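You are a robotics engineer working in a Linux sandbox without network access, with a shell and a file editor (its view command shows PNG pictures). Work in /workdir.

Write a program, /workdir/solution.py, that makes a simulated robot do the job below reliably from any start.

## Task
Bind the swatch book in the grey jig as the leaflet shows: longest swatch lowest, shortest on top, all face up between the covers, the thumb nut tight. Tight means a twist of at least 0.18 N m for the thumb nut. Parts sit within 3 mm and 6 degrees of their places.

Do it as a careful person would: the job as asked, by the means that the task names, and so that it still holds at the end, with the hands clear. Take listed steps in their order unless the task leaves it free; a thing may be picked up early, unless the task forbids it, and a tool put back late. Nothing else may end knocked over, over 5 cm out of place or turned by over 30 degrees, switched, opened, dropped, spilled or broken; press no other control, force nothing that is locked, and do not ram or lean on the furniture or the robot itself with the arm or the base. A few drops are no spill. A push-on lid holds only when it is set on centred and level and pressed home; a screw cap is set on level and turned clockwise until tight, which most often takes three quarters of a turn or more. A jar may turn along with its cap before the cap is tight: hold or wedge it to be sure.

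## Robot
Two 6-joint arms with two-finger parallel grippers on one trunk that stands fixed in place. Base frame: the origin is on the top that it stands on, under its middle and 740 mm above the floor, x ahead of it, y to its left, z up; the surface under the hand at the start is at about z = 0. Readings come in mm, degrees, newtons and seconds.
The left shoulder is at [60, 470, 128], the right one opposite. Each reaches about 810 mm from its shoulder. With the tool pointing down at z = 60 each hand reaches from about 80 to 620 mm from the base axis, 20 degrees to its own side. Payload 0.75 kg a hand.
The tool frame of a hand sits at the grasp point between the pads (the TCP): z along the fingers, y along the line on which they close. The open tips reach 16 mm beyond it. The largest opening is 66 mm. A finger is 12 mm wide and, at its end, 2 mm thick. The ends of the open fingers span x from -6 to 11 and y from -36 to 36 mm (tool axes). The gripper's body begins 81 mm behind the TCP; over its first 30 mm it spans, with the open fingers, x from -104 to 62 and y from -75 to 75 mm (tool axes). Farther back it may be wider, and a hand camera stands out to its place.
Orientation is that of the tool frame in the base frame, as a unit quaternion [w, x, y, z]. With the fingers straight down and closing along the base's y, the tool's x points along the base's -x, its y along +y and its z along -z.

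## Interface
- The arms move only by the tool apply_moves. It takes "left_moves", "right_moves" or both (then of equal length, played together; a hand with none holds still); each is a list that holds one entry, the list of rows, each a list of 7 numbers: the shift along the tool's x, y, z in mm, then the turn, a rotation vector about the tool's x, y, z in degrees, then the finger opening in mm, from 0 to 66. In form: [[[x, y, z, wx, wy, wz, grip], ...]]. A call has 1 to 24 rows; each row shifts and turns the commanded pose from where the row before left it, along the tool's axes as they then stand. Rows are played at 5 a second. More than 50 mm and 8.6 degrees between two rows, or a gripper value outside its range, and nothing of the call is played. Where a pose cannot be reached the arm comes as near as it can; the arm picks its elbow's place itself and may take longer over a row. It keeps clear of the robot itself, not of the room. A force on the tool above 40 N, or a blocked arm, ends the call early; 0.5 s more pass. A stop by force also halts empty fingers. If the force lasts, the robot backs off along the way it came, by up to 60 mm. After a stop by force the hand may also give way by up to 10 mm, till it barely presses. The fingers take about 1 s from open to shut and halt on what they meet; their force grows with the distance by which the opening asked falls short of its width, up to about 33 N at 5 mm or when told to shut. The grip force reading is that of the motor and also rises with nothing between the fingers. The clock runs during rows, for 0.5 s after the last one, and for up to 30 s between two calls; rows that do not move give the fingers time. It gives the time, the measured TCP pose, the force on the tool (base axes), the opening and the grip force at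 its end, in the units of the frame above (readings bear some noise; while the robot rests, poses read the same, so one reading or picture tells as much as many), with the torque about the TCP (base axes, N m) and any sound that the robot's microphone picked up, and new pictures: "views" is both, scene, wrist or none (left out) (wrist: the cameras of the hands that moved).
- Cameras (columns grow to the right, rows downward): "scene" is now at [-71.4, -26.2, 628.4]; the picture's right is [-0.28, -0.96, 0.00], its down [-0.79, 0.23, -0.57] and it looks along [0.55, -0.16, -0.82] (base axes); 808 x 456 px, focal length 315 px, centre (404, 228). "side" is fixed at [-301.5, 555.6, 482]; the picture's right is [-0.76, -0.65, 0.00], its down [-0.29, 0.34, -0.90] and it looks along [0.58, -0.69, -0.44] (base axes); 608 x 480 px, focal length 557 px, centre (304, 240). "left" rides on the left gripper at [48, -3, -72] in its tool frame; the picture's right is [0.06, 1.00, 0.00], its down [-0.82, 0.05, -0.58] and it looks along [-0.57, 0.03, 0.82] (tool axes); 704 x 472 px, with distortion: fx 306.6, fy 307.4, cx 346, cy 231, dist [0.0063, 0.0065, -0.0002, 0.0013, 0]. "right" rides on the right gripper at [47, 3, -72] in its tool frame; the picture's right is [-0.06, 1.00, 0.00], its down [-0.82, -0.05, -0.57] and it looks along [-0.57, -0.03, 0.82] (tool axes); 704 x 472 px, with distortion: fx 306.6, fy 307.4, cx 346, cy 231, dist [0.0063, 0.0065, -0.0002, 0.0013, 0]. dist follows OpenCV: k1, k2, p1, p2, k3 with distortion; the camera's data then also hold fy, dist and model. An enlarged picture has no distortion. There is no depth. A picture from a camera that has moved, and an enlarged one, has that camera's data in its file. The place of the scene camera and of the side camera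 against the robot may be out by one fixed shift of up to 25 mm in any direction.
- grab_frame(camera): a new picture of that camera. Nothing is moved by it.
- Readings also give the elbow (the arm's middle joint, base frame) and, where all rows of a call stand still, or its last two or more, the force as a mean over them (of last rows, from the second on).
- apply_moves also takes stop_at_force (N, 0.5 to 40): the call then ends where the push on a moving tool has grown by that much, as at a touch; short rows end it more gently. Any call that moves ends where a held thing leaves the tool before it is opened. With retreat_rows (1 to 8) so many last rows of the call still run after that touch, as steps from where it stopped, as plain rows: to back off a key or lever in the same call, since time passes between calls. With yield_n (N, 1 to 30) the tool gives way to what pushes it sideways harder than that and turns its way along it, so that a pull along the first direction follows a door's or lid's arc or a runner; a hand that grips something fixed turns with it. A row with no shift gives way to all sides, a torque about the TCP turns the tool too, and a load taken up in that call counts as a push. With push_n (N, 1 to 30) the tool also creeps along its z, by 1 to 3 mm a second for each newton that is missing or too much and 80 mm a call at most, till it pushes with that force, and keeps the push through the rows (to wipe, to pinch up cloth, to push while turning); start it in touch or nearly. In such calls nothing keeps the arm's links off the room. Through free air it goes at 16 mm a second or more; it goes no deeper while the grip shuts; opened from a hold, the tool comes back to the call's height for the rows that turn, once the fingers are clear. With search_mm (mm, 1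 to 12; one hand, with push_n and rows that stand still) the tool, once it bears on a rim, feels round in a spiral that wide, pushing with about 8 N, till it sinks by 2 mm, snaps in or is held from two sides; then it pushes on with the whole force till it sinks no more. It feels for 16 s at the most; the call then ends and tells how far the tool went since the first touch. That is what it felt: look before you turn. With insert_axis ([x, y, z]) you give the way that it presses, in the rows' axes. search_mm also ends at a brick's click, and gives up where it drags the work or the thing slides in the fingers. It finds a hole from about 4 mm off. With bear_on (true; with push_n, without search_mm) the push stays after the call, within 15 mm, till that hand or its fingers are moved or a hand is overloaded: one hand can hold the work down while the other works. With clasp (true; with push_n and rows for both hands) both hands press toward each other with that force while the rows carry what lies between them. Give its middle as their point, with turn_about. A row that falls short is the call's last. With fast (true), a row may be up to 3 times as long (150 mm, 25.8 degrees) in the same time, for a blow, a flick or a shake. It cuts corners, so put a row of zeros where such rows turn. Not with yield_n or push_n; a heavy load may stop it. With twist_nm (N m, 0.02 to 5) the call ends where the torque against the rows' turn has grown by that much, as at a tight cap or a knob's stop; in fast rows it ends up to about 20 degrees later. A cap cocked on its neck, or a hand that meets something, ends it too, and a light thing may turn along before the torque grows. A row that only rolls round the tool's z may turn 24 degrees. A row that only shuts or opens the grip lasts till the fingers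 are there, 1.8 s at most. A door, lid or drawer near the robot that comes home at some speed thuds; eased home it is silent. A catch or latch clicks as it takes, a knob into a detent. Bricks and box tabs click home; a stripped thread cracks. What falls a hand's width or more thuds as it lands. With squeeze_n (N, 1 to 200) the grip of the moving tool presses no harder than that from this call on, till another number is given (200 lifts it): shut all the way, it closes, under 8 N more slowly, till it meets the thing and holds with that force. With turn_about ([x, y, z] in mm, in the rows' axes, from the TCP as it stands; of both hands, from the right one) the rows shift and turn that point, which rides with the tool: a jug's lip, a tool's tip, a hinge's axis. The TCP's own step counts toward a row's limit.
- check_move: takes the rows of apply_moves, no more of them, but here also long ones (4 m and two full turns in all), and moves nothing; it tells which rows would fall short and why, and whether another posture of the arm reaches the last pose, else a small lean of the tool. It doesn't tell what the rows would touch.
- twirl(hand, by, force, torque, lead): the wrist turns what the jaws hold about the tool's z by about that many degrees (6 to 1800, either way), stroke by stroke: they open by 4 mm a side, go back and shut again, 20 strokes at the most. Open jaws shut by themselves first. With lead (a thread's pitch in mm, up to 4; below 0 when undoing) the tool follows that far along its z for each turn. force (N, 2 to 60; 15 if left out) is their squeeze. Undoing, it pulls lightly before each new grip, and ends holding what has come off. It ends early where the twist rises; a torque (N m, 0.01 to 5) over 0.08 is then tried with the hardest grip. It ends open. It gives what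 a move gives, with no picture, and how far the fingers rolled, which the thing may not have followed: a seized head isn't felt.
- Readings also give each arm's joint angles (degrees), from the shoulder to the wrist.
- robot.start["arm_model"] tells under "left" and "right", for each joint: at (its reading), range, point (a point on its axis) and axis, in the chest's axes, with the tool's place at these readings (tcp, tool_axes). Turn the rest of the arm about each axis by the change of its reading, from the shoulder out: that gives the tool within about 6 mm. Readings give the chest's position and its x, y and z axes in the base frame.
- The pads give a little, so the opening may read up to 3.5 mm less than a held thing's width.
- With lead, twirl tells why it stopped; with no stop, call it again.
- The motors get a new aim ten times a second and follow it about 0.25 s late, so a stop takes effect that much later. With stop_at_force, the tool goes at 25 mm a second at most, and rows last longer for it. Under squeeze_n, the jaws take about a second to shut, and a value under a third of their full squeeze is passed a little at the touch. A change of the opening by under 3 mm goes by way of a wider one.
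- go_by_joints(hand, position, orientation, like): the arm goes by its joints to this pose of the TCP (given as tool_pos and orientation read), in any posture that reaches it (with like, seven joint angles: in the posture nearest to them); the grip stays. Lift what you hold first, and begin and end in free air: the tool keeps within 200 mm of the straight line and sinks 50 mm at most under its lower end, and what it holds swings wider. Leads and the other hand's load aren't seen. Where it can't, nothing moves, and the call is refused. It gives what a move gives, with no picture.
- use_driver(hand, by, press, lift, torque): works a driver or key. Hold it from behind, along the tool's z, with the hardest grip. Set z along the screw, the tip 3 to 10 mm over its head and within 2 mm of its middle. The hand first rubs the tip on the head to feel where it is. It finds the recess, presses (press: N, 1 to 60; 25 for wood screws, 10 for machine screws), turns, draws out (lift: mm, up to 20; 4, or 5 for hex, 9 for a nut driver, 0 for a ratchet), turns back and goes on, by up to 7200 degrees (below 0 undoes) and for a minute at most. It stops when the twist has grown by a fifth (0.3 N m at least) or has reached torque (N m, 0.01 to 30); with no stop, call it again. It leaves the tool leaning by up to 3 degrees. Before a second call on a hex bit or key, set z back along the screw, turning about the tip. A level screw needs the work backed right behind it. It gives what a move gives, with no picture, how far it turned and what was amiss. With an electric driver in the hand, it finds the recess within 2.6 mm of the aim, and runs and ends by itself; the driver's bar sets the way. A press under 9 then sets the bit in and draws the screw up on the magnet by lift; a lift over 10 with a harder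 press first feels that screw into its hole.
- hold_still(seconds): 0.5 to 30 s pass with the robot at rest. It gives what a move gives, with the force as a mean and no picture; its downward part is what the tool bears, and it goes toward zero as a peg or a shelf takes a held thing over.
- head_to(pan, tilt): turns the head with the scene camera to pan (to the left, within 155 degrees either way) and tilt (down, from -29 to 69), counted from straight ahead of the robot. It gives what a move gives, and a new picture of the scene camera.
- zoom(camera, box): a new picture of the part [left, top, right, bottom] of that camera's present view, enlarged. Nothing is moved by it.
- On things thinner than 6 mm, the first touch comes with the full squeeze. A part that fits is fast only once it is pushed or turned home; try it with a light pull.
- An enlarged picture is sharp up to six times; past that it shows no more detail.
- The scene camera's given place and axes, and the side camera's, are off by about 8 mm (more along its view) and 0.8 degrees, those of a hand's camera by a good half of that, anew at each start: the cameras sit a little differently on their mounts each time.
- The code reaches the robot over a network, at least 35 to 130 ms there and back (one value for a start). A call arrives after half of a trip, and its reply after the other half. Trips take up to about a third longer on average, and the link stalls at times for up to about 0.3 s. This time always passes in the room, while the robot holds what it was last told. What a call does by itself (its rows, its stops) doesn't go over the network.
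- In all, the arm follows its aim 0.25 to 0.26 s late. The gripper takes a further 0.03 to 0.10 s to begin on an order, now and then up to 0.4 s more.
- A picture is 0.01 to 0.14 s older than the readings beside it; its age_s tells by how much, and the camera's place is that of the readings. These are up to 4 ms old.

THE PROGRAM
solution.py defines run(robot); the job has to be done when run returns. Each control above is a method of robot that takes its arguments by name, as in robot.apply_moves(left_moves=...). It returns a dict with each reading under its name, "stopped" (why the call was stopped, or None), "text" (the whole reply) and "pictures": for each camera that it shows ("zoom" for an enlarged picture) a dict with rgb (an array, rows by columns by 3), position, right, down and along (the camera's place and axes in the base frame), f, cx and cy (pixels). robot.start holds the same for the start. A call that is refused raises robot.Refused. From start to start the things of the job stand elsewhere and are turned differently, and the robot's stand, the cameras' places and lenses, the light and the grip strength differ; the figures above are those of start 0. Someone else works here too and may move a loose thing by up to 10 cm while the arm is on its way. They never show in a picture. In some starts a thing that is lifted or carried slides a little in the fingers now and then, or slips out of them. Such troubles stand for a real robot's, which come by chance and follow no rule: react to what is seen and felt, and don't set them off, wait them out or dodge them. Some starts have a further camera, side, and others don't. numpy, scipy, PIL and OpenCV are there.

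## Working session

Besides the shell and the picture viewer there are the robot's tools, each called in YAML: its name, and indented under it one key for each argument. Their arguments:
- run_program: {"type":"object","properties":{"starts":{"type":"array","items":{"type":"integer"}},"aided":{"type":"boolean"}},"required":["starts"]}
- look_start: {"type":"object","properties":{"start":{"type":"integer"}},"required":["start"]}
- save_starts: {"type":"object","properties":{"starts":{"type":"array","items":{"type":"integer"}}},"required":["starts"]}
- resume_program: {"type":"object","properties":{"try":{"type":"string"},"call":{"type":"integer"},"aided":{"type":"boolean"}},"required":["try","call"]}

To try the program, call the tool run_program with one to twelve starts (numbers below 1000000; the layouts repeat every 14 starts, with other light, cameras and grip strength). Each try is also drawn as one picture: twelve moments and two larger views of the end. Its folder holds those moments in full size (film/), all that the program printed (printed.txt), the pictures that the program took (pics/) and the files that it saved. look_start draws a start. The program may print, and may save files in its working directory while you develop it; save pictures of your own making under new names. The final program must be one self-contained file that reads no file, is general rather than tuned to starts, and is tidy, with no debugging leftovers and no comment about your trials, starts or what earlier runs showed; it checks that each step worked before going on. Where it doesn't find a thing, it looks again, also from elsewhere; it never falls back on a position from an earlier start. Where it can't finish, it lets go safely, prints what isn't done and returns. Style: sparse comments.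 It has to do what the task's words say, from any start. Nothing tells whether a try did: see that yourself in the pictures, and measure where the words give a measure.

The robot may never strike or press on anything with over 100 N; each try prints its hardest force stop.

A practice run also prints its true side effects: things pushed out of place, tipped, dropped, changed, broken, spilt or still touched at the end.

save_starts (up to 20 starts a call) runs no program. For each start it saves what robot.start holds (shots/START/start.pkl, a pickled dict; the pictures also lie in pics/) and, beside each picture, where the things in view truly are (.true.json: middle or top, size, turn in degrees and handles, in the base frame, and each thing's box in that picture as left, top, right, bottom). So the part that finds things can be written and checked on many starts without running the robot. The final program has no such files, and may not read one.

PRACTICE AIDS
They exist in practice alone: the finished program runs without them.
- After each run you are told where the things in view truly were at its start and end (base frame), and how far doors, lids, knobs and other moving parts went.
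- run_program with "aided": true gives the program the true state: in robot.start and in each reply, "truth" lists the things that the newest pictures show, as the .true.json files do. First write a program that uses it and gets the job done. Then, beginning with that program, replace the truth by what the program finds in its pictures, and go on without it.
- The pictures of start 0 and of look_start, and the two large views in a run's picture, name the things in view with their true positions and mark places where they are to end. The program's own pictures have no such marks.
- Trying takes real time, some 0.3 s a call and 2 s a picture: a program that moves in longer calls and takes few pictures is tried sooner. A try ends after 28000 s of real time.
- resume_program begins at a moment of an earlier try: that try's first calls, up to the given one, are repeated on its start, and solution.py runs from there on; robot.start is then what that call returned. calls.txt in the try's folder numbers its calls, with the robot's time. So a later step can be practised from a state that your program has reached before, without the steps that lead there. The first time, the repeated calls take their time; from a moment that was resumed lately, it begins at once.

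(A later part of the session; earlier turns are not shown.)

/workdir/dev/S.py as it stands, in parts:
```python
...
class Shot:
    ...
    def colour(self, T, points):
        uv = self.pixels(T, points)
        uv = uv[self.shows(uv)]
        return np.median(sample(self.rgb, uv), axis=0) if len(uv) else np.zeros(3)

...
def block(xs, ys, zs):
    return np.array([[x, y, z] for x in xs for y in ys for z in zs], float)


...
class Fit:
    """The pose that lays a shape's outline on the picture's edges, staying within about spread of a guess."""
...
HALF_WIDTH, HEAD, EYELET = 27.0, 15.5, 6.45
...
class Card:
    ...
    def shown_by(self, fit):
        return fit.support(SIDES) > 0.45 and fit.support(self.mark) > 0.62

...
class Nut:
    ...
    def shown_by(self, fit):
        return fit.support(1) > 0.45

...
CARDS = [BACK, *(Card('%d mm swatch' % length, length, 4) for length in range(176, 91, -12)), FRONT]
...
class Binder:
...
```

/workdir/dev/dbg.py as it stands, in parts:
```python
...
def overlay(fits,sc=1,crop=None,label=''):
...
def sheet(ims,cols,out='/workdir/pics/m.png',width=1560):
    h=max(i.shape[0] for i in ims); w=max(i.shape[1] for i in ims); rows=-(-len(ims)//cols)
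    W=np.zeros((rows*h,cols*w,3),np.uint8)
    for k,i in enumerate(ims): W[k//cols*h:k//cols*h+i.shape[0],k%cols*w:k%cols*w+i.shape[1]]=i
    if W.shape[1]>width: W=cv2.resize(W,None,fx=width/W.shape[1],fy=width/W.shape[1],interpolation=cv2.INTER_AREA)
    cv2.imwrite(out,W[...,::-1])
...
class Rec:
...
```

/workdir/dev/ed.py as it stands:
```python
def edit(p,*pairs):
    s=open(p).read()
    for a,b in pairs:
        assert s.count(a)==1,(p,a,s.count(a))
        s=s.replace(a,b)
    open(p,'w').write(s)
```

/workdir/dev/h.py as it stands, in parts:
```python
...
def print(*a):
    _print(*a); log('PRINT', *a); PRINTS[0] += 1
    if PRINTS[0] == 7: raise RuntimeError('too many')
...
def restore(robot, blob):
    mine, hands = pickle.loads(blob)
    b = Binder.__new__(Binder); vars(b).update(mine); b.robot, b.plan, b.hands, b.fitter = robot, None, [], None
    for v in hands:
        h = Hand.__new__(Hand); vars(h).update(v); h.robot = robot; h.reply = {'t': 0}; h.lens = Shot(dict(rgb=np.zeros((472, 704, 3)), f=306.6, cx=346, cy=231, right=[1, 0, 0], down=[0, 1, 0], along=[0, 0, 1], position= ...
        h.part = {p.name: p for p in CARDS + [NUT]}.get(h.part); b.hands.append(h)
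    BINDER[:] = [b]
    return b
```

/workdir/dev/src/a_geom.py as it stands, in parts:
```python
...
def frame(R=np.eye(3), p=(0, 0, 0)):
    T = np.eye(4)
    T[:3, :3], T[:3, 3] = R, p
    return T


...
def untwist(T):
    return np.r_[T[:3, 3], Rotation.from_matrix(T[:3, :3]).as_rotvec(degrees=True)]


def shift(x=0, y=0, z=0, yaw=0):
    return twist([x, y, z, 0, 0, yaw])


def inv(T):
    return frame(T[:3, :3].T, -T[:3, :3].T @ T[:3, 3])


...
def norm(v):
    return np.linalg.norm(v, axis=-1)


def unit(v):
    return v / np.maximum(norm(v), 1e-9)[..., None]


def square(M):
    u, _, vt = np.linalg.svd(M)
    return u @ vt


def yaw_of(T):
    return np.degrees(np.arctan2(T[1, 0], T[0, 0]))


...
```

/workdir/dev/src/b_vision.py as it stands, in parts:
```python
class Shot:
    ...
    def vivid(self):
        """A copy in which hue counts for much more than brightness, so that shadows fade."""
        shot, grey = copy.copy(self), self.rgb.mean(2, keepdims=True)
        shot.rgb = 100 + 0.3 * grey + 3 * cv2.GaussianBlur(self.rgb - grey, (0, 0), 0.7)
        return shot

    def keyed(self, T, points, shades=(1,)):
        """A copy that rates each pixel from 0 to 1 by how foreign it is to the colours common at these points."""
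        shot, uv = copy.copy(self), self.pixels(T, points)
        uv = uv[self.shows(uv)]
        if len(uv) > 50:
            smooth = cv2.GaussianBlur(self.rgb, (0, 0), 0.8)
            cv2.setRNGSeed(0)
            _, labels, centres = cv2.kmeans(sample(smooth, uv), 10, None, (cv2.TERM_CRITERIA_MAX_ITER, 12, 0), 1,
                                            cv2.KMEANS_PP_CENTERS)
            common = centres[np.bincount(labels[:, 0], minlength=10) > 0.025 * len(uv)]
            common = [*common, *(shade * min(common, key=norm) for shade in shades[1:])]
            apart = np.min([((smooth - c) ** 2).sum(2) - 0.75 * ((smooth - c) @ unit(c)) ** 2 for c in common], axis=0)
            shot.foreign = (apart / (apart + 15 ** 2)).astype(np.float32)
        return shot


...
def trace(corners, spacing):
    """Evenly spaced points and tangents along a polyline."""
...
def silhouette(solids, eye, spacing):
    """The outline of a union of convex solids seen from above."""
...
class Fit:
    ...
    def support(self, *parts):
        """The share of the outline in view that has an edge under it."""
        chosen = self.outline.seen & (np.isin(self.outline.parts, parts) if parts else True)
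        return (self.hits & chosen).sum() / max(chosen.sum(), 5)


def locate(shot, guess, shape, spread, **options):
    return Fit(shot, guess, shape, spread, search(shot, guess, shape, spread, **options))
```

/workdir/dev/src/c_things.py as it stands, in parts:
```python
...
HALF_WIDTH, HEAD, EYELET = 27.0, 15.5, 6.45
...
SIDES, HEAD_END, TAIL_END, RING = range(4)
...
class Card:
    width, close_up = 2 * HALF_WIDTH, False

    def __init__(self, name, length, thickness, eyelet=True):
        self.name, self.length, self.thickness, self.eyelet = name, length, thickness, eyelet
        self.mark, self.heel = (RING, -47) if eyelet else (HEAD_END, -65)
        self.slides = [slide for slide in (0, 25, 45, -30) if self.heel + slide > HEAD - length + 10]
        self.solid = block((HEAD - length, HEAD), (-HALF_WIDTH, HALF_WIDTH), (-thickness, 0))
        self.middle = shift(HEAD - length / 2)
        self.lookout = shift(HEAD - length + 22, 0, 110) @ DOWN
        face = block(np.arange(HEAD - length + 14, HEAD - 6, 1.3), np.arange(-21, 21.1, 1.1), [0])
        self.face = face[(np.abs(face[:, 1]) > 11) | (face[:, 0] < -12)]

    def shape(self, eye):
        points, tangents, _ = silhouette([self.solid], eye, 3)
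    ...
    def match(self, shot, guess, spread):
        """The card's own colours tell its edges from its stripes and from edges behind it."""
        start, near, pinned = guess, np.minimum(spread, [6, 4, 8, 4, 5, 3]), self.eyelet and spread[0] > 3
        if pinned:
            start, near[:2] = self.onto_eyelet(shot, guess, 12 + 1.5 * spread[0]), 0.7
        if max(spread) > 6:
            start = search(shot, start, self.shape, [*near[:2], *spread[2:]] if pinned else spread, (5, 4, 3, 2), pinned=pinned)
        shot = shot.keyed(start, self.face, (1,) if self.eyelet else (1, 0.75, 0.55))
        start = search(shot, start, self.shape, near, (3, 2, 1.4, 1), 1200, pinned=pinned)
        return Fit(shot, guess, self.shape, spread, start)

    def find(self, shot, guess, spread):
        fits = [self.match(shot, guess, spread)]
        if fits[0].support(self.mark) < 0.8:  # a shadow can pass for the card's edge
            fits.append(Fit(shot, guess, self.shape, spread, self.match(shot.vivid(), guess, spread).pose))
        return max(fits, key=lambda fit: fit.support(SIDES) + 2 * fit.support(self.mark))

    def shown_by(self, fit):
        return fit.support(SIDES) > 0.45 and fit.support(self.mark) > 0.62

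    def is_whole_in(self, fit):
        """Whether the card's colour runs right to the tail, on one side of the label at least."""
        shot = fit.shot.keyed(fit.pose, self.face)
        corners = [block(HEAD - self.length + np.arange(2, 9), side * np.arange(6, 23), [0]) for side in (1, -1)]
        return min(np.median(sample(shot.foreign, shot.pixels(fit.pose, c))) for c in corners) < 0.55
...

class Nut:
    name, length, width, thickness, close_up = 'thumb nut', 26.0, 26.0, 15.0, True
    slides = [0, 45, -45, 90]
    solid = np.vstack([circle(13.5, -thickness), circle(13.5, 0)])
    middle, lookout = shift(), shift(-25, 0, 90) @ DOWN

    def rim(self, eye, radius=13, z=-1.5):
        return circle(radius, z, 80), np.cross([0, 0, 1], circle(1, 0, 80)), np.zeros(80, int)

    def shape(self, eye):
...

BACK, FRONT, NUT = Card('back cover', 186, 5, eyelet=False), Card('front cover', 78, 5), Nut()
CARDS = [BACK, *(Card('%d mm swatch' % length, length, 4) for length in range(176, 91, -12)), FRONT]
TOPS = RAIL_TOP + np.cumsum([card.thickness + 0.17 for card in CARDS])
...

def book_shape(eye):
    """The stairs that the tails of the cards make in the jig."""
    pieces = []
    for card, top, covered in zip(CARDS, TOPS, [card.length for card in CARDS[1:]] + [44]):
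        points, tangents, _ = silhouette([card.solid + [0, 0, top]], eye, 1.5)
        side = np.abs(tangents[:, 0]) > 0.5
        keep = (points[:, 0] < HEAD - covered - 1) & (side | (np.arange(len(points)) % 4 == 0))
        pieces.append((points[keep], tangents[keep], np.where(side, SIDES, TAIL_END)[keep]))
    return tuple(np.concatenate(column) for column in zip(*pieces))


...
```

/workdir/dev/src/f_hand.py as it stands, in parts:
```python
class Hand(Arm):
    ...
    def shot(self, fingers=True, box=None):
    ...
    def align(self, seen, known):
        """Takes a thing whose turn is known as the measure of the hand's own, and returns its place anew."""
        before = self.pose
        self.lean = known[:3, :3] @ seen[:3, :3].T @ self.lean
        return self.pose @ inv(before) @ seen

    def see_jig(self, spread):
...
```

View /workdir/pics/m.png

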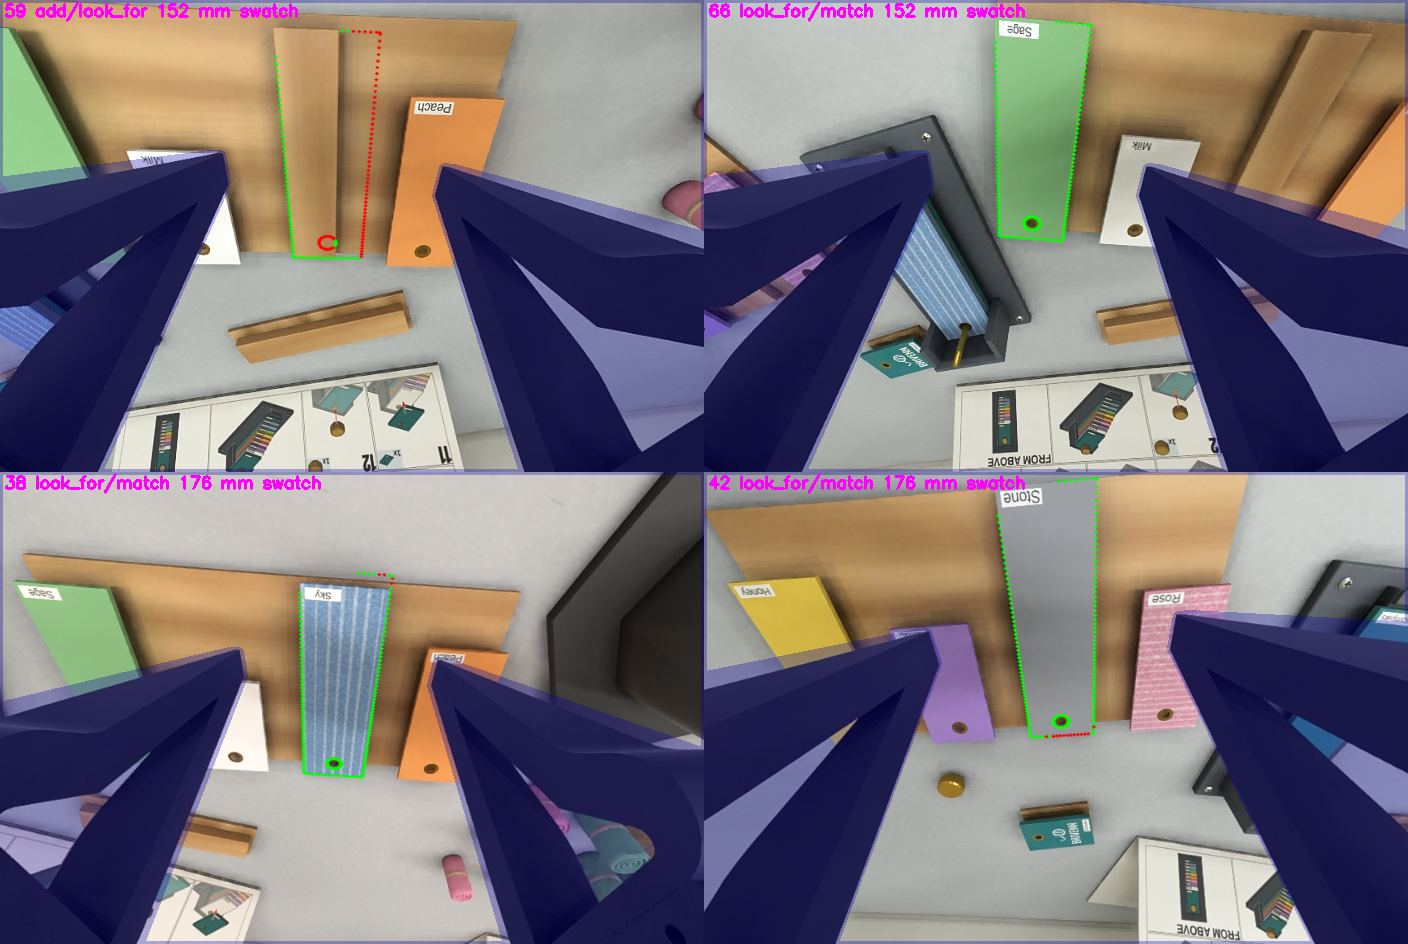

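```bash
cd /workdir/dev; cp -r src src_032; python3 - <<'E'
from ed import edit
edit('src/f_hand.py',
("""        self.lean = known[:3, :3] @ seen[:3, :3].T @ self.lean
        return self.pose @ inv(before) @ seen
""","""        self.lean = square(known[:3, :3] @ seen[:3, :3].T @ self.lean)
        return frame(square(known[:3, :3]), (self.pose @ inv(before) @ seen)[:3, 3])
"""))
edit('h.py',("""    b = Binder.__new__(Binder); vars(b).update(mine);""","""    for v in hands:
        v['lean'], v['jig_lean'] = square(v['lean']), square(v['jig_lean']); v['jig'] = frame(square(v['jig'][:3, :3]), v['jig'][:3, 3])
    b = Binder.__new__(Binder); vars(b).update(mine);"""))
E
python3 build.py; cat > t40.py <<'E'
from dbg import *
P={p.name:p for p in CARDS}
out=[]
for run in sorted(glob.glob('/workdir/runs/032_*'))+sorted(glob.glob('/workdir/runs/029_*'))[:5]:
    run=os.path.basename(run); r=Rec(run)
    for i,f in enumerate(r.fits):
        if f[1] in P and 'find_' not in f[0] and 'see_book' not in f[0]:
            c=P[f[1]]; sh=r.shot(i); T=f[6]
            if np.abs(T[:3,:3]@T[:3,:3].T-np.eye(3)).max()>1e-2: continue
            xs=np.arange(HEAD-c.length+14,-14,2.)
            a=sh.colour(T,block(xs,np.r_[19:25,-24:-18],[0])); b=sh.colour(T,block(xs,np.arange(-10,11,1.5),[0]))
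            d=norm(unit(a)-unit(b))
            out.append((d,run,i,f[0],f[1],a,b))
out.sort(key=lambda o:-o[0])
pickle.dump(out,open('/tmp/t40.pkl','wb'))
print(len(out))
for o in out[:70]:
    r=Rec(o[1]); f=Fit(r.shot(o[2]),r.fits[o[2]][6],P[o[4]].shape,[0]*6)
    if P[o[4]].shown_by(f): print('%.2f'%o[0],*o[1:],untwist(inv(r.fits[o[2]][4])@r.fits[o[2]][6]).round())
E
time python3 t40.py
```

```text
1454
0.27 032_start6 31 seize/match back cover [85.36 86.11 85.37] [ 63.14 129.39 123.49] [-5.  2.  1.  0. -1.  0.]
0.27 032_start9 31 seize/match back cover [64.07 67.14 73.3 ] [ 46.1  103.03 107.58] [-4. -1.  0.  0.  2.  1.]
0.27 032_start6 30 seize/match back cover [69.97 70.78 69.88] [ 53.04 107.83 102.09] [-10.  -1.  14.  -1.   2.  -0.]
0.27 032_start6 29 inspect/match back cover [68.65 69.03 68.31] [ 55.56 111.94 106.2 ] [-24.  -1.  66.  -0.   1.  -0.]
0.26 032_start9 30 seize/match back cover [58.15 61.06 66.65] [ 47.31 102.47 107.47] [-7.  2. 12. -0.  0.  0.]
0.26 032_start9 29 inspect/match back cover [66.   68.58 74.97] [ 51.5  109.26 113.93] [-28.  -2.  71.   0.   1.  -0.]
0.26 032_start9 56 inspect/match back cover [62.83 65.98 72.08] [ 49.13 105.25 109.62] [-28.  -2.  71.   0.   0.  -0.]
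0.26 032_start9 65 inspect/match back cover [63.06 65.78 72.26] [ 49.51 105.   109.53] [-27.  -2.  71.   0.   1.  -0.]
0.26 032_start9 45 inspect/match back cover [70.25 73.48 80.5 ] [ 55.6  117.32 122.04] [-28.  -2.  71.   0.   1.  -0.]
0.25 032_start11 60 seize/match back cover [68.49 68.56 69.93] [ 56.   108.   105.21] [-1.  3. -1. -0.  0. -1.]
0.25 032_start9 85 inspect/match back cover [59.58 62.17 68.13] [45.88 95.41 99.33] [-3.  4. 52.  3. 12.  4.]
0.25 032_start11 58 inspect/match back cover [51.   50.81 51.1 ] [39.02 72.89 70.64] [-1. -5. 48. -2.  9. -3.]
0.25 032_start9 76 inspect/match back cover [53.69 56.91 62.3 ] [40.96 85.19 88.25] [ 6.  6. 45.  3. 16.  5.]
0.22 032_start9 57 seize/match back cover [56.44 65.45 70.83] [ 46.79 101.01 105.97] [ 1.  4.  4. -0. -0.  0.]
0.22 032_start11 59 seize/match back cover [60.72 66.7  68.25] [ 52.   101.79  99.13] [-3. -2.  6. -1.  1. -0.]
0.20 032_start9 46 seize/match back cover [58.7  70.4  76.56] [ 50.25 107.68 112.87] [-2.  4.  5. -1. -3. -1.]
0.20 032_start9 66 seize/match back cover [61.71 74.87 80.87] [ 52.43 112.7  118.41] [-1.  3.  5. -1. -2. -0.]
0.19 029_start13 181 settle/inspect front cover [42.92 93.5  90.24] [73.86 98.01 91.2 ] [-1. -0.  5. -0. -4. -4.]
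0.18 032_start9 78 seize/match back cover [59.25 70.91 77.09] [ 51.57 103.06 108.02] [-1. -3. -0.  0. -0.  1.]
0.18 029_start13 188 settle/inspect front cover [42.48 93.01 90.14] [72.72 99.45 91.  ] [-1.  1.  1.  0. -1.  0.]
0.18 029_start13 164 add/look_for front cover [ 63.27 124.54 122.22] [103.17 129.16 121.69] [ 3.  2. -1.  0. -0.  0.]
0.16 032_start9 87 seize/match back cover [65.69 83.09 90.03] [ 60.8  122.27 128.04] [-0. -2. -1.  0. -0.  0.]
0.15 032_start8 34 inspect/match back cover [53.95 74.14 79.81] [ 49.25 105.07 110.25] [ 2. -5. 43. -0. -0.  0.]
0.14 032_start11 40 inspect/match back cover [55.5  73.3  72.19] [48.26 95.31 91.58] [ 5. -7. 40. -0. -1.  0.]
0.14 032_start11 67 inspect/match back cover [50.73 67.02 67.88] [44.64 88.38 85.38] [ 5. -7. 41.  0. -1.  0.]
0.14 032_start8 36 seize/match back cover [53.16 73.83 78.33] [ 49.04 103.17 107.67] [-0.  1. -1. -0. -0. -0.]
0.14 032_start11 50 seize/match back cover [53.06 70.97 71.84] [47.94 94.8  91.97] [-2. -2.  2.  0.  1.  0.]
0.14 032_start11 49 inspect/match back cover [43.22 59.   59.36] [37.78 76.36 74.36] [ 5. -7. 40. -0. -1.  0.]
0.14 032_start8 35 seize/match back cover [56.43 78.5  85.78] [ 51.7  108.41 114.15] [-4. -1.  4.  0.  0. -0.]
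0.13 032_start11 68 seize/match back cover [49.04 66.22 66.78] [44.52 88.29 86.03] [-2. -3.  2.  0.  0.  0.]
0.13 032_start11 41 seize/match back cover [56.24 75.04 76.07] [50.46 98.54 95.31] [-2. -2.  2.  0.  1.  0.]
0.13 032_start9 77 seize/match back cover [64.59 86.95 94.44] [ 58.18 114.96 120.63] [-1.  1.  2.  2. -0.  0.]
0.13 032_start6 151 look_for/match front cover [ 60.6  130.15 133.21] [ 94.68 140.69 141.18] [-4. -5.  1. -0. -0.  1.]
0.13 029_start13 173 hover/see_held front cover [34.6  75.41 71.68] [53.8  80.62 76.74] [ 0. -0. -0.  0.  0. -0.]
0.13 029_start13 169 hover/see_held front cover [35.   78.24 74.78] [52.72 81.11 76.93] [ 0.  0.  3.  1. -4.  0.]
0.13 032_start4 150 look_for/match front cover [ 73.93 138.93 128.28] [ 95.18 129.48 116.76] [ 7.  0.  1.  0. -0. -2.]
0.12 029_start13 174 put_in/see_held front cover [35.55 77.   73.42] [55.38 83.98 79.6 ] [-1.  0.  0. -0.  1.  0.]
0.12 032_start9 38 inspect/match back cover [55.84 58.38 63.16] [35.   50.31 47.25] [ 2.  3. 53.  4. 28.  8.]
0.12 032_start3 150 look_for/match front cover [ 60.5  125.88 121.62] [ 85.2  126.23 121.03] [-7. -2. -1.  0.  1.  0.]
0.12 032_start8 180 look_for/match front cover [ 61.74 128.65 136.18] [ 78.29 117.17 120.87] [-3. -2.  1.  0.  1. -1.]
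0.12 032_start9 86 seize/match back cover [61.11 86.99 94.8 ] [ 55.79 112.47 118.52] [ 5.  3. -0.  1. -2. -0.]
0.11 029_start13 175 lower/see_held front cover [32.16 71.14 67.95] [48.75 77.12 73.67] [-0.  0.  3.  0. -4.  0.]
0.11 029_start13 176 lower/see_held front cover [34.42 76.07 72.55] [51.5  81.56 77.55] [-0.  1.  5.  0. -5.  1.]
0.11 029_start13 168 hover/see_held front cover [35.   75.82 72.47] [55.43 89.52 81.28] [  3.  -1. -15.   3.  14.  -2.]
0.11 032_start1 150 see_held/match front cover [34.14 75.1  72.48] [50.87 82.78 76.43] [ 0. -1.  1. -0.  0. -1.]
0.11 032_start1 153 see_held/match front cover [34.   75.91 73.46] [48.78 81.34 74.48] [-0. -0.  1.  0. -1.  0.]
0.11 032_start12 176 look_for/match front cover [ 54.15 118.98 119.82] [ 68.85 111.34 109.1 ] [-1. -0. -0.  0.  1. -2.]
0.10 032_start1 151 see_held/match front cover [37.05 81.85 78.6 ] [52.73 85.93 81.19] [-1.  0.  0.  0.  0.  0.]
0.10 032_start2 152 look_for/match front cover [ 48.02 109.38 107.72] [ 68.65 113.36 111.92] [ 4. -6. -3.  0.  3. -3.]
0.10 029_start13 170 hover/see_held front cover [36.95 79.43 75.1 ] [55.8  89.32 82.94] [-0.  0.  0. -0. -0.  0.]
0.10 032_start10 162 see_held/match front cover [36.54 81.1  79.61] [50.42 82.55 80.17] [ 2. -1. -3. -0.  4. -0.]
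0.10 032_start1 152 see_held/match front cover [38.37 83.77 80.62] [54.67 89.84 83.63] [-0.  0.  0.  0. -0. -0.]
0.10 029_start13 165 add/seize front cover [49.61 95.12 91.07] [65.64 97.18 92.27] [-1. -0.  1.  0. -1.  0.]
0.09 032_start1 147 look_for/match front cover [ 68.45 139.7  136.89] [ 79.43 125.   119.99] [ 1. -5.  1. -0. -1. -2.]
0.09 029_start13 177 lower/see_held front cover [31.27 70.15 67.99] [44.27 77.32 71.06] [-0.  0.  2.  0. -3.  0.]
0.09 029_start13 183 settle/seize front cover [ 46.85 102.29  99.38] [ 69.06 115.59 111.  ] [-0. -2.  0.  0. -1. -0.]
0.09 029_start13 178 lower/see_held front cover [39.13 84.11 81.78] [ 59.91 100.45  95.54] [-0.  0.  3.  0. -3.  0.]
0.08 029_start13 184 settle/seize front cover [41.12 88.75 84.95] [ 61.2  105.12  97.31] [-0.  0.  0. -0.  0.  0.]
0.08 032_start10 159 look_for/match front cover [ 57.44 121.04 120.89] [ 73.78 123.05 121.26] [-4. -5.  1.  0. -0. -2.]
real	0m40.324s
user	0m37.723s
sys	0m1.803s
```

```bash
cd /workdir/dev; python3 - <<'E'
from ed import edit
edit('src/c_things.py',
("""    width, close_up = 2 * HALF_WIDTH, False

    def __init__(self, name, length, thickness, eyelet=True):
        self.name, self.length, self.thickness, self.eyelet = name, length, thickness, eyelet
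        self.mark, self.heel = (RING, -47) if eyelet else (HEAD_END, -65)
""","""    width, close_up, eyelet, heel, shades = 2 * HALF_WIDTH, False, True, -47, ()

    def __init__(self, name, length, thickness):
        self.name, self.length, self.thickness = name, length, thickness
"""),
("""        shot = shot.keyed(start, self.face, (1,) if self.eyelet else (1, 0.75, 0.55))
""","""        shot = shot.keyed(start, self.face, self.shades)
"""),
("""        fits = [self.match(shot, guess, spread)]
        if fits[0].support(self.mark) < 0.8:  # a shadow can pass for the card's edge
            fits.append(Fit(shot, guess, self.shape, spread, self.match(shot.vivid(), guess, spread).pose))
        return max(fits, key=lambda fit: fit.support(SIDES) + 2 * fit.support(self.mark))

    def shown_by(self, fit):
        return fit.support(SIDES) > 0.45 and fit.support(self.mark) > 0.62
""","""        fits = [self.match(shot, guess, spread)]
        if self.marked(fits[0]) < 0.8:  # a shadow can pass for the card's edge
            fit = self.match(shot.vivid(), guess, spread)
            fits.append(Fit(shot, guess, self.shape, spread, fit.pose) if self.eyelet else fit)
        return max(fits, key=lambda fit: fit.support(SIDES) + 2 * self.marked(fit))

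    def marked(self, fit):
        return fit.support(RING)

    def shown_by(self, fit):
        return fit.support(SIDES) > 0.45 and self.marked(fit) > 0.62
"""),
("""class Nut:
""","""class BackCover(Card):
    \"\"\"It has the post in place of an eyelet, so it is known by its ends and its colour.\"\"\"

    eyelet, heel, shades = False, -65, (0.75, 0.55)

    def marked(self, fit):
        sides = (fit.shot.colour(fit.pose, block(range(-150, -14, 2), side * np.arange(20, 25), [0])) for side in (1, -1))
        return all(red < 0.75 * min(green, blue) for red, green, blue in sides) * max(map(fit.support, (HEAD_END, TAIL_END)))


class Nut:
"""),
("""Card('back cover', 186, 5, eyelet=False)""","""BackCover('back cover', 186, 5)"""),
("""def book_shape(eye):
    \"\"\"The stairs that the tails of the cards make in the jig.\"\"\"
    pieces = []
    for card, top, covered in zip(CARDS, TOPS, [card.length for card in CARDS[1:]] + [44]):
        points, tangents, _ = silhouette([card.solid + [0, 0, top]], eye, 1.5)
        side = np.abs(tangents[:, 0]) > 0.5
        keep = (points[:, 0] < HEAD - covered - 1) & (side | (np.arange(len(points)) % 4 == 0))
        pieces.append((points[keep], tangents[keep], np.where(side, SIDES, TAIL_END)[keep]))
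    return tuple(np.concatenate(column) for column in zip(*pieces))
""","""def stair_shape(layer):
    \"\"\"The sides of a card in the jig, as far as it juts out from under the next.\"\"\"
    start, end = HEAD - CARDS[layer].length + 0.5, HEAD - 1 - ([card.length for card in CARDS] + [60])[layer + 1]
    sides = [trace([[x, side * HALF_WIDTH, TOPS[layer]] for x in (end, start)[::side]], 0.7) for side in (1, -1)]
    points, tangents = (np.vstack(column) for column in zip(*sides))
    return lambda eye: (points, tangents, (points[:, 1] > 0).astype(int))
"""))
edit('src/b_vision.py',("shades=(1,))","shades=())"),("for shade in shades[1:])","for shade in shades)"))
E
python3 build.py; cat > t41.py <<'E'
from dbg import *
from concurrent.futures import ProcessPoolExecutor
def stairs(shot,jig,post):
    return [locate(shot,jig@post,stair_shape(k),[0,0.2,0.3,0,0,3],gaps=(2,1.4,1,0.7),count=150) for k in range(10)]
ims=[]
for run in ['032_start1','032_start2','032_start3','032_start4','032_start10','029_start5','029_start6','029_start7','029_start13']:
    r=Rec(run)
    for i,f in enumerate(r.fits):
        if f[1]!='book_shape': continue
        jig=f[4]
        if np.abs(jig[:3,:3]@jig[:3,:3].T-np.eye(3)).max()>1e-2: continue
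        j=i+1
        while j+1<len(r.fits) and r.fits[j+1][1]=='front cover' and 'see_book' in r.fits[j+1][0]: j+=1
        if r.fits[j][1]!='front cover': continue
        cover=inv(jig)@r.fits[j][6]; book=inv(jig)@f[6]
        sh=r.shot(i); t=time.time()
        fits=stairs(sh,jig,shift(book[0,3],cover[1,3]))
        print(run,i,'book',untwist(book)[[0,1,5]].round(1),'cover',untwist(cover)[[0,1,5]].round(1),'yaws',np.round([yaw_of(inv(jig)@f.pose) for f in fits],1),'sup',np.round([f.support() for f in fits],1),'%.1f'%(time.time()-t))
        ims.append(overlay(fits,1.6,(230,20,470,330),run+' %d'%i))
sheet(ims[:12],4); sheet(ims[12:24],4,'/workdir/pics/m2.png')
E
python3 t41.py
```

```text
032_start1 159 book [ 1.8 -0.6 -0.3] cover [ 1.3 -0.6 -0.2] yaws [ 1.4  1.1  1.4  0.5 -0.2 -0.5 -0.2 -0.5 -0.7 -0.2] sup [1.  1.  1.  0.9 1.  1.  1.  1.  1.  1. ] 0.6
032_start1 166 book [2.6 0.3 0.2] cover [ 2.  -0.1  2.9] yaws [ 0.2  0.1  0.1 -0.1 -0.1 -0.4 -0.6 -0.6  2.7  0.3] sup [1.  1.  1.  1.  1.  1.  1.  1.  1.  0.8] 0.6
032_start1 191 book [ 1.6 -1.6 -3.3] cover [ 1.2 -0.5  0.3] yaws [-3.1 -2.8 -2.7 -2.9 -2.9 -2.9 -2.7 -2.   0.6  0.2] sup [1. 1. 1. 1. 1. 1. 1. 1. 1. 1.] 0.5
032_start1 199 book [ 1.5 -2.3 -3.6] cover [ 1.2 -0.   0.2] yaws [-2.9 -2.6 -2.6 -2.7 -2.7 -2.8 -2.6 -1.9  0.6  0. ] sup [1. 1. 1. 1. 1. 1. 1. 1. 1. 1.] 0.5
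032_start1 207 book [ 1.4 -1.9 -3.4] cover [ 0.8 -0.5  0.2] yaws [-2.9 -2.6 -2.5 -2.7 -2.7 -2.8 -2.6 -1.9  0.6  0.1] sup [1. 1. 1. 1. 1. 1. 1. 1. 1. 1.] 0.6
032_start2 174 book [ 0.2 -0.8 -1.7] cover [ 0.2  0.5 -0.1] yaws [-1.7 -1.3 -1.5 -1.9 -1.2 -0.5 -0.3 -0.2 -0.2 -0.1] sup [1.  1.  1.  1.  0.9 0.9 1.  1.  1.  1. ] 0.6
032_start2 181 book [ 2.3 -1.2 -0.5] cover [ 1.9 -0.1  0.5] yaws [-0.1 -0.2 -0.2 -0.4  0.   0.1  0.4  0.4  0.4  0.5] sup [1. 1. 1. 1. 1. 1. 1. 1. 1. 1.] 0.5
032_start2 212 book [ 0.6 -2.6 -3.8] cover [ 0.7 -0.5 -0.2] yaws [-3.1 -3.2 -3.2 -3.4 -2.8 -2.8 -2.  -1.1 -0.4 -0.5] sup [1. 1. 1. 1. 1. 1. 1. 1. 1. 1.] 0.5
032_start3 162 book [0.6 0.2 0.3] cover [0.5 0.1 0.2] yaws [ 0.5  0.3 -0.2 -0.3  0.3 -0.2  0.2  0.4  0.2  0.1] sup [1. 1. 1. 1. 1. 1. 1. 1. 1. 1.] 0.5
032_start3 169 book [ 1.   0.4 -0.3] cover [0.8 0.8 0.1] yaws [-0.2 -0.2  1.9  1.8  1.3  0.7  0.2  0.2  0.1  0.1] sup [1. 1. 1. 1. 1. 1. 1. 1. 1. 1.] 0.5
032_start3 196 book [-0.8  0.9 -3.6] cover [-1.5  0.5 -4.4] yaws [-4.8 -4.8 -2.9 -3.  -3.2 -3.4 -3.8 -3.8 -3.8 -4.3] sup [1.  0.6 1.  0.8 0.5 0.5 1.  1.  1.  1. ] 0.4
032_start3 204 book [0.8 2.1 0. ] cover [ 0.1  0.1 -2.4] yaws [-0.5 -0.6 -0.6 -0.9 -1.2 -1.5 -1.5 -1.5 -1.5 -2.4] sup [1. 1. 1. 1. 1. 1. 1. 1. 1. 1.] 0.5
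032_start4 162 book [-0.3  0.   0.8] cover [-0.6 -0.5  0.1] yaws [ 0.2  1.1  2.   0.6  0.7 -1.   0.1  0.9 -0.6  0.2] sup [1.  1.  1.  1.  1.  1.  0.9 0.9 1.  1. ] 0.5
032_start4 169 book [ 2.6 -0.7 -0.4] cover [ 4.5 -0.3  0.2] yaws [-0.2 -0.2 -0.3 -0.6 -0.7 -1.  -0.4 -0.2 -0.3  0.2] sup [0.9 1.  1.  1.  1.  1.  1.  1.  1.  1. ] 0.4
032_start4 202 book [-0.  -0.8 -2.9] cover [-0.4  0.4 -1. ] yaws [-2.8 -2.4 -2.3 -2.4 -2.4 -2.4 -2.1 -1.4 -1.  -1. ] sup [1. 1. 1. 1. 1. 1. 1. 1. 1. 1.] 0.5
032_start4 210 book [ 2.3 -0.5  0.1] cover [1.1 0.8 1.9] yaws [0.4 0.5 0.5 0.4 0.4 0.4 0.7 1.2 1.8 1.7] sup [1.  1.  1.  1.  1.  1.  1.  0.9 1.  1. ] 0.5
032_start10 172 book [-0.9  0.8  1. ] cover [-0.5  0.3  0.1] yaws [0.2 0.9 0.7 0.5 0.3 0.8 0.9 1.5 0.9 0.1] sup [1. 1. 1. 1. 1. 1. 1. 1. 1. 1.] 0.5
032_start10 179 book [1.3 1.4 0.3] cover [ 3.5  1.3 -0.1] yaws [ 0.3  0.3  0.3  0.3  0.4  0.8  0.8  0.8  0.7 -0.2] sup [1. 1. 1. 1. 1. 1. 1. 1. 1. 1.] 0.5
032_start10 186 book [ 1.2  0.5 -0.4] cover [ 3.3  0.9 -0.2] yaws [-0.3 -0.3 -0.3 -0.2 -0.2  0.3  0.2  0.2  0.2 -0.2] sup [1. 1. 1. 1. 1. 1. 1. 1. 1. 1.] 0.5
029_start5 179 book [ 0.5  0.2 -1.7] cover [-0.3  0.3 -1.7] yaws [ 1.1 -1.8 -0.5 -0.9 -2.3  1.2 -0.2 -2.9 -0.4 -1.6] sup [1.  1.  1.  1.  1.  1.  1.  1.  1.  0.9] 0.4
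029_start5 185 book [2.4 2.3 0.8] cover [ 2.4  1.3 -0.8] yaws [ 0.5  0.3  0.4  0.3 -0.2  0.7  0.4  0.4 -0.1 -0.7] sup [1.  1.  1.  1.  1.  0.8 1.  1.  1.  1. ] 0.5
029_start5 191 book [2.5 1.8 0.4] cover [ 2.2  0.9 -1.3] yaws [ 0.1 -0.1  0.1  0.  -0.4  0.1  0.1  0.1 -1.2 -1.3] sup [1. 1. 1. 1. 1. 1. 1. 1. 1. 1.] 0.5
029_start5 197 book [ 2.8  1.1 -0. ] cover [ 2.6  0.8 -0.5] yaws [-0.1 -0.3 -0.1 -0.1 -0.5  0.1 -0.2 -0.2 -0.3 -0.5] sup [1. 1. 1. 1. 1. 1. 1. 1. 1. 1.] 0.5
029_start5 221 book [ 1.9 -0.8 -2.7] cover [ 1.4 -0.2 -2.1] yaws [-2.6 -2.5 -2.4 -2.4 -2.8 -2.1 -2.  -2.1 -2.1 -2.1] sup [1. 1. 1. 1. 1. 1. 1. 1. 1. 1.] 0.5
029_start5 227 book [ 2.3 -0.6  0. ] cover [ 1.9 -0.1  0.5] yaws [ 0.3  0.2  0.2  0.2 -0.2  0.2  0.5  0.5  0.5  0.5] sup [1.  1.  1.  1.  1.  0.8 1.  1.  1.  1. ] 0.5
029_start6 355 book [ 1.8 -1.1  0.2] cover [ 1.5 -1.3 -0.1] yaws [ 0.1  1.1 -0.1  1.7 -3.  -1.2 -1.8 -1.1 -0.1 -0.2] sup [1. 1. 1. 1. 1. 1. 1. 1. 1. 1.] 0.5
029_start6 362 book [ 2.   0.5 -0.2] cover [ 2.1  0.3 -0.3] yaws [-0.3 -0.2 -0.3  0.1 -0.9 -0.3 -0.4 -0.4 -0.3 -0.3] sup [1. 1. 1. 1. 1. 1. 1. 1. 1. 1.] 0.5
029_start6 389 book [ 1.2  0.6 -2.3] cover [ 1.1  0.1 -2.9] yaws [-2.5 -2.4 -2.5 -2.1 -3.1 -2.5 -2.8 -2.8 -2.8 -2.9] sup [1. 1. 1. 1. 1. 1. 1. 1. 1. 1.] 0.5
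029_start6 395 book [ 1.8  0.2 -0.3] cover [ 1.6 -0.3 -0.9] yaws [-0.6 -0.4 -0.5 -0.1 -1.1 -0.5 -0.8 -0.8 -0.8 -0.9] sup [1. 1. 1. 1. 1. 1. 1. 1. 1. 1.] 0.5
029_start7 165 book [-1.2  0.6  0.8] cover [-2.   0.6  0.6] yaws [ 0.5  0.7  0.4  1.   0.3  0.7  1.   1.1  1.8 -0.2] sup [1.  1.  1.  1.  1.  0.5 1.  1.  1.  1. ] 0.5
029_start7 170 book [1. 1. 1.] cover [0.4 0.7 0.3] yaws [0.9 0.9 0.9 0.7 0.4 1.3 1.2 1.2 1.5 0.3] sup [1.  1.  1.  1.  1.  0.8 1.  1.  1.  1. ] 0.5
029_start7 191 book [-0.   0.2 -2.8] cover [-0.6  0.7 -3.9] yaws [-2.6 -2.6 -2.7 -2.8 -3.1 -2.4 -2.4 -2.4 -2.2 -2.4] sup [1.  1.  1.  1.  1.  1.  1.  1.  1.  0.5] 0.5
029_start7 197 book [1.4 1.3 0.3] cover [ 0.7  0.8 -0.6] yaws [ 0.2  0.2  0.1 -0.  -0.3  0.   0.4  0.3  0.6 -0.6] sup [1.  1.  1.  1.  1.  0.5 1.  1.  1.  1. ] 0.5
029_start13 191 book [1.6 1.9 1.4] cover [0.3 1.1 0.2] yaws [ 1.4  2.2  2.2  0.1  1.5  1.1 -0.9 -0.   0.7 -0. ] sup [1. 1. 1. 1. 1. 1. 1. 1. 1. 1.] 0.5
029_start13 196 book [2.5 1.9 0.8] cover [ 1.6  0.9 -0.7] yaws [ 0.4  0.4  0.4  0.1  0.8  0.4  0.1  0.1 -0.7 -0.7] sup [1. 1. 1. 1. 1. 1. 1. 1. 1. 1.] 0.5
029_start13 201 book [ 2.6 -0.4 -0.1] cover [ 1.8 -0.3 -0. ] yaws [-0.  -0.1 -0.1 -0.5  0.3  0.3  0.  -0.   0.   0. ] sup [1.  1.  1.  1.  0.7 1.  1.  1.  1.  1. ] 0.5
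029_start13 224 book [ 1.5 -0.2 -2.7] cover [ 0.6  0.6 -2. ] yaws [-2.6 -2.5 -2.5 -2.8 -2.1 -2.  -2.3 -2.  -2.1 -1.9] sup [1. 1. 1. 1. 1. 1. 1. 1. 1. 1.] 0.5
029_start13 230 book [ 2.5 -0.   0.4] cover [1.5 0.6 1. ] yaws [0.6 0.6 0.6 0.3 1.1 1.  0.8 1.  1.  1. ] sup [1.  1.  1.  1.  0.6 1.  1.  1.  1.  1. ] 0.5
```

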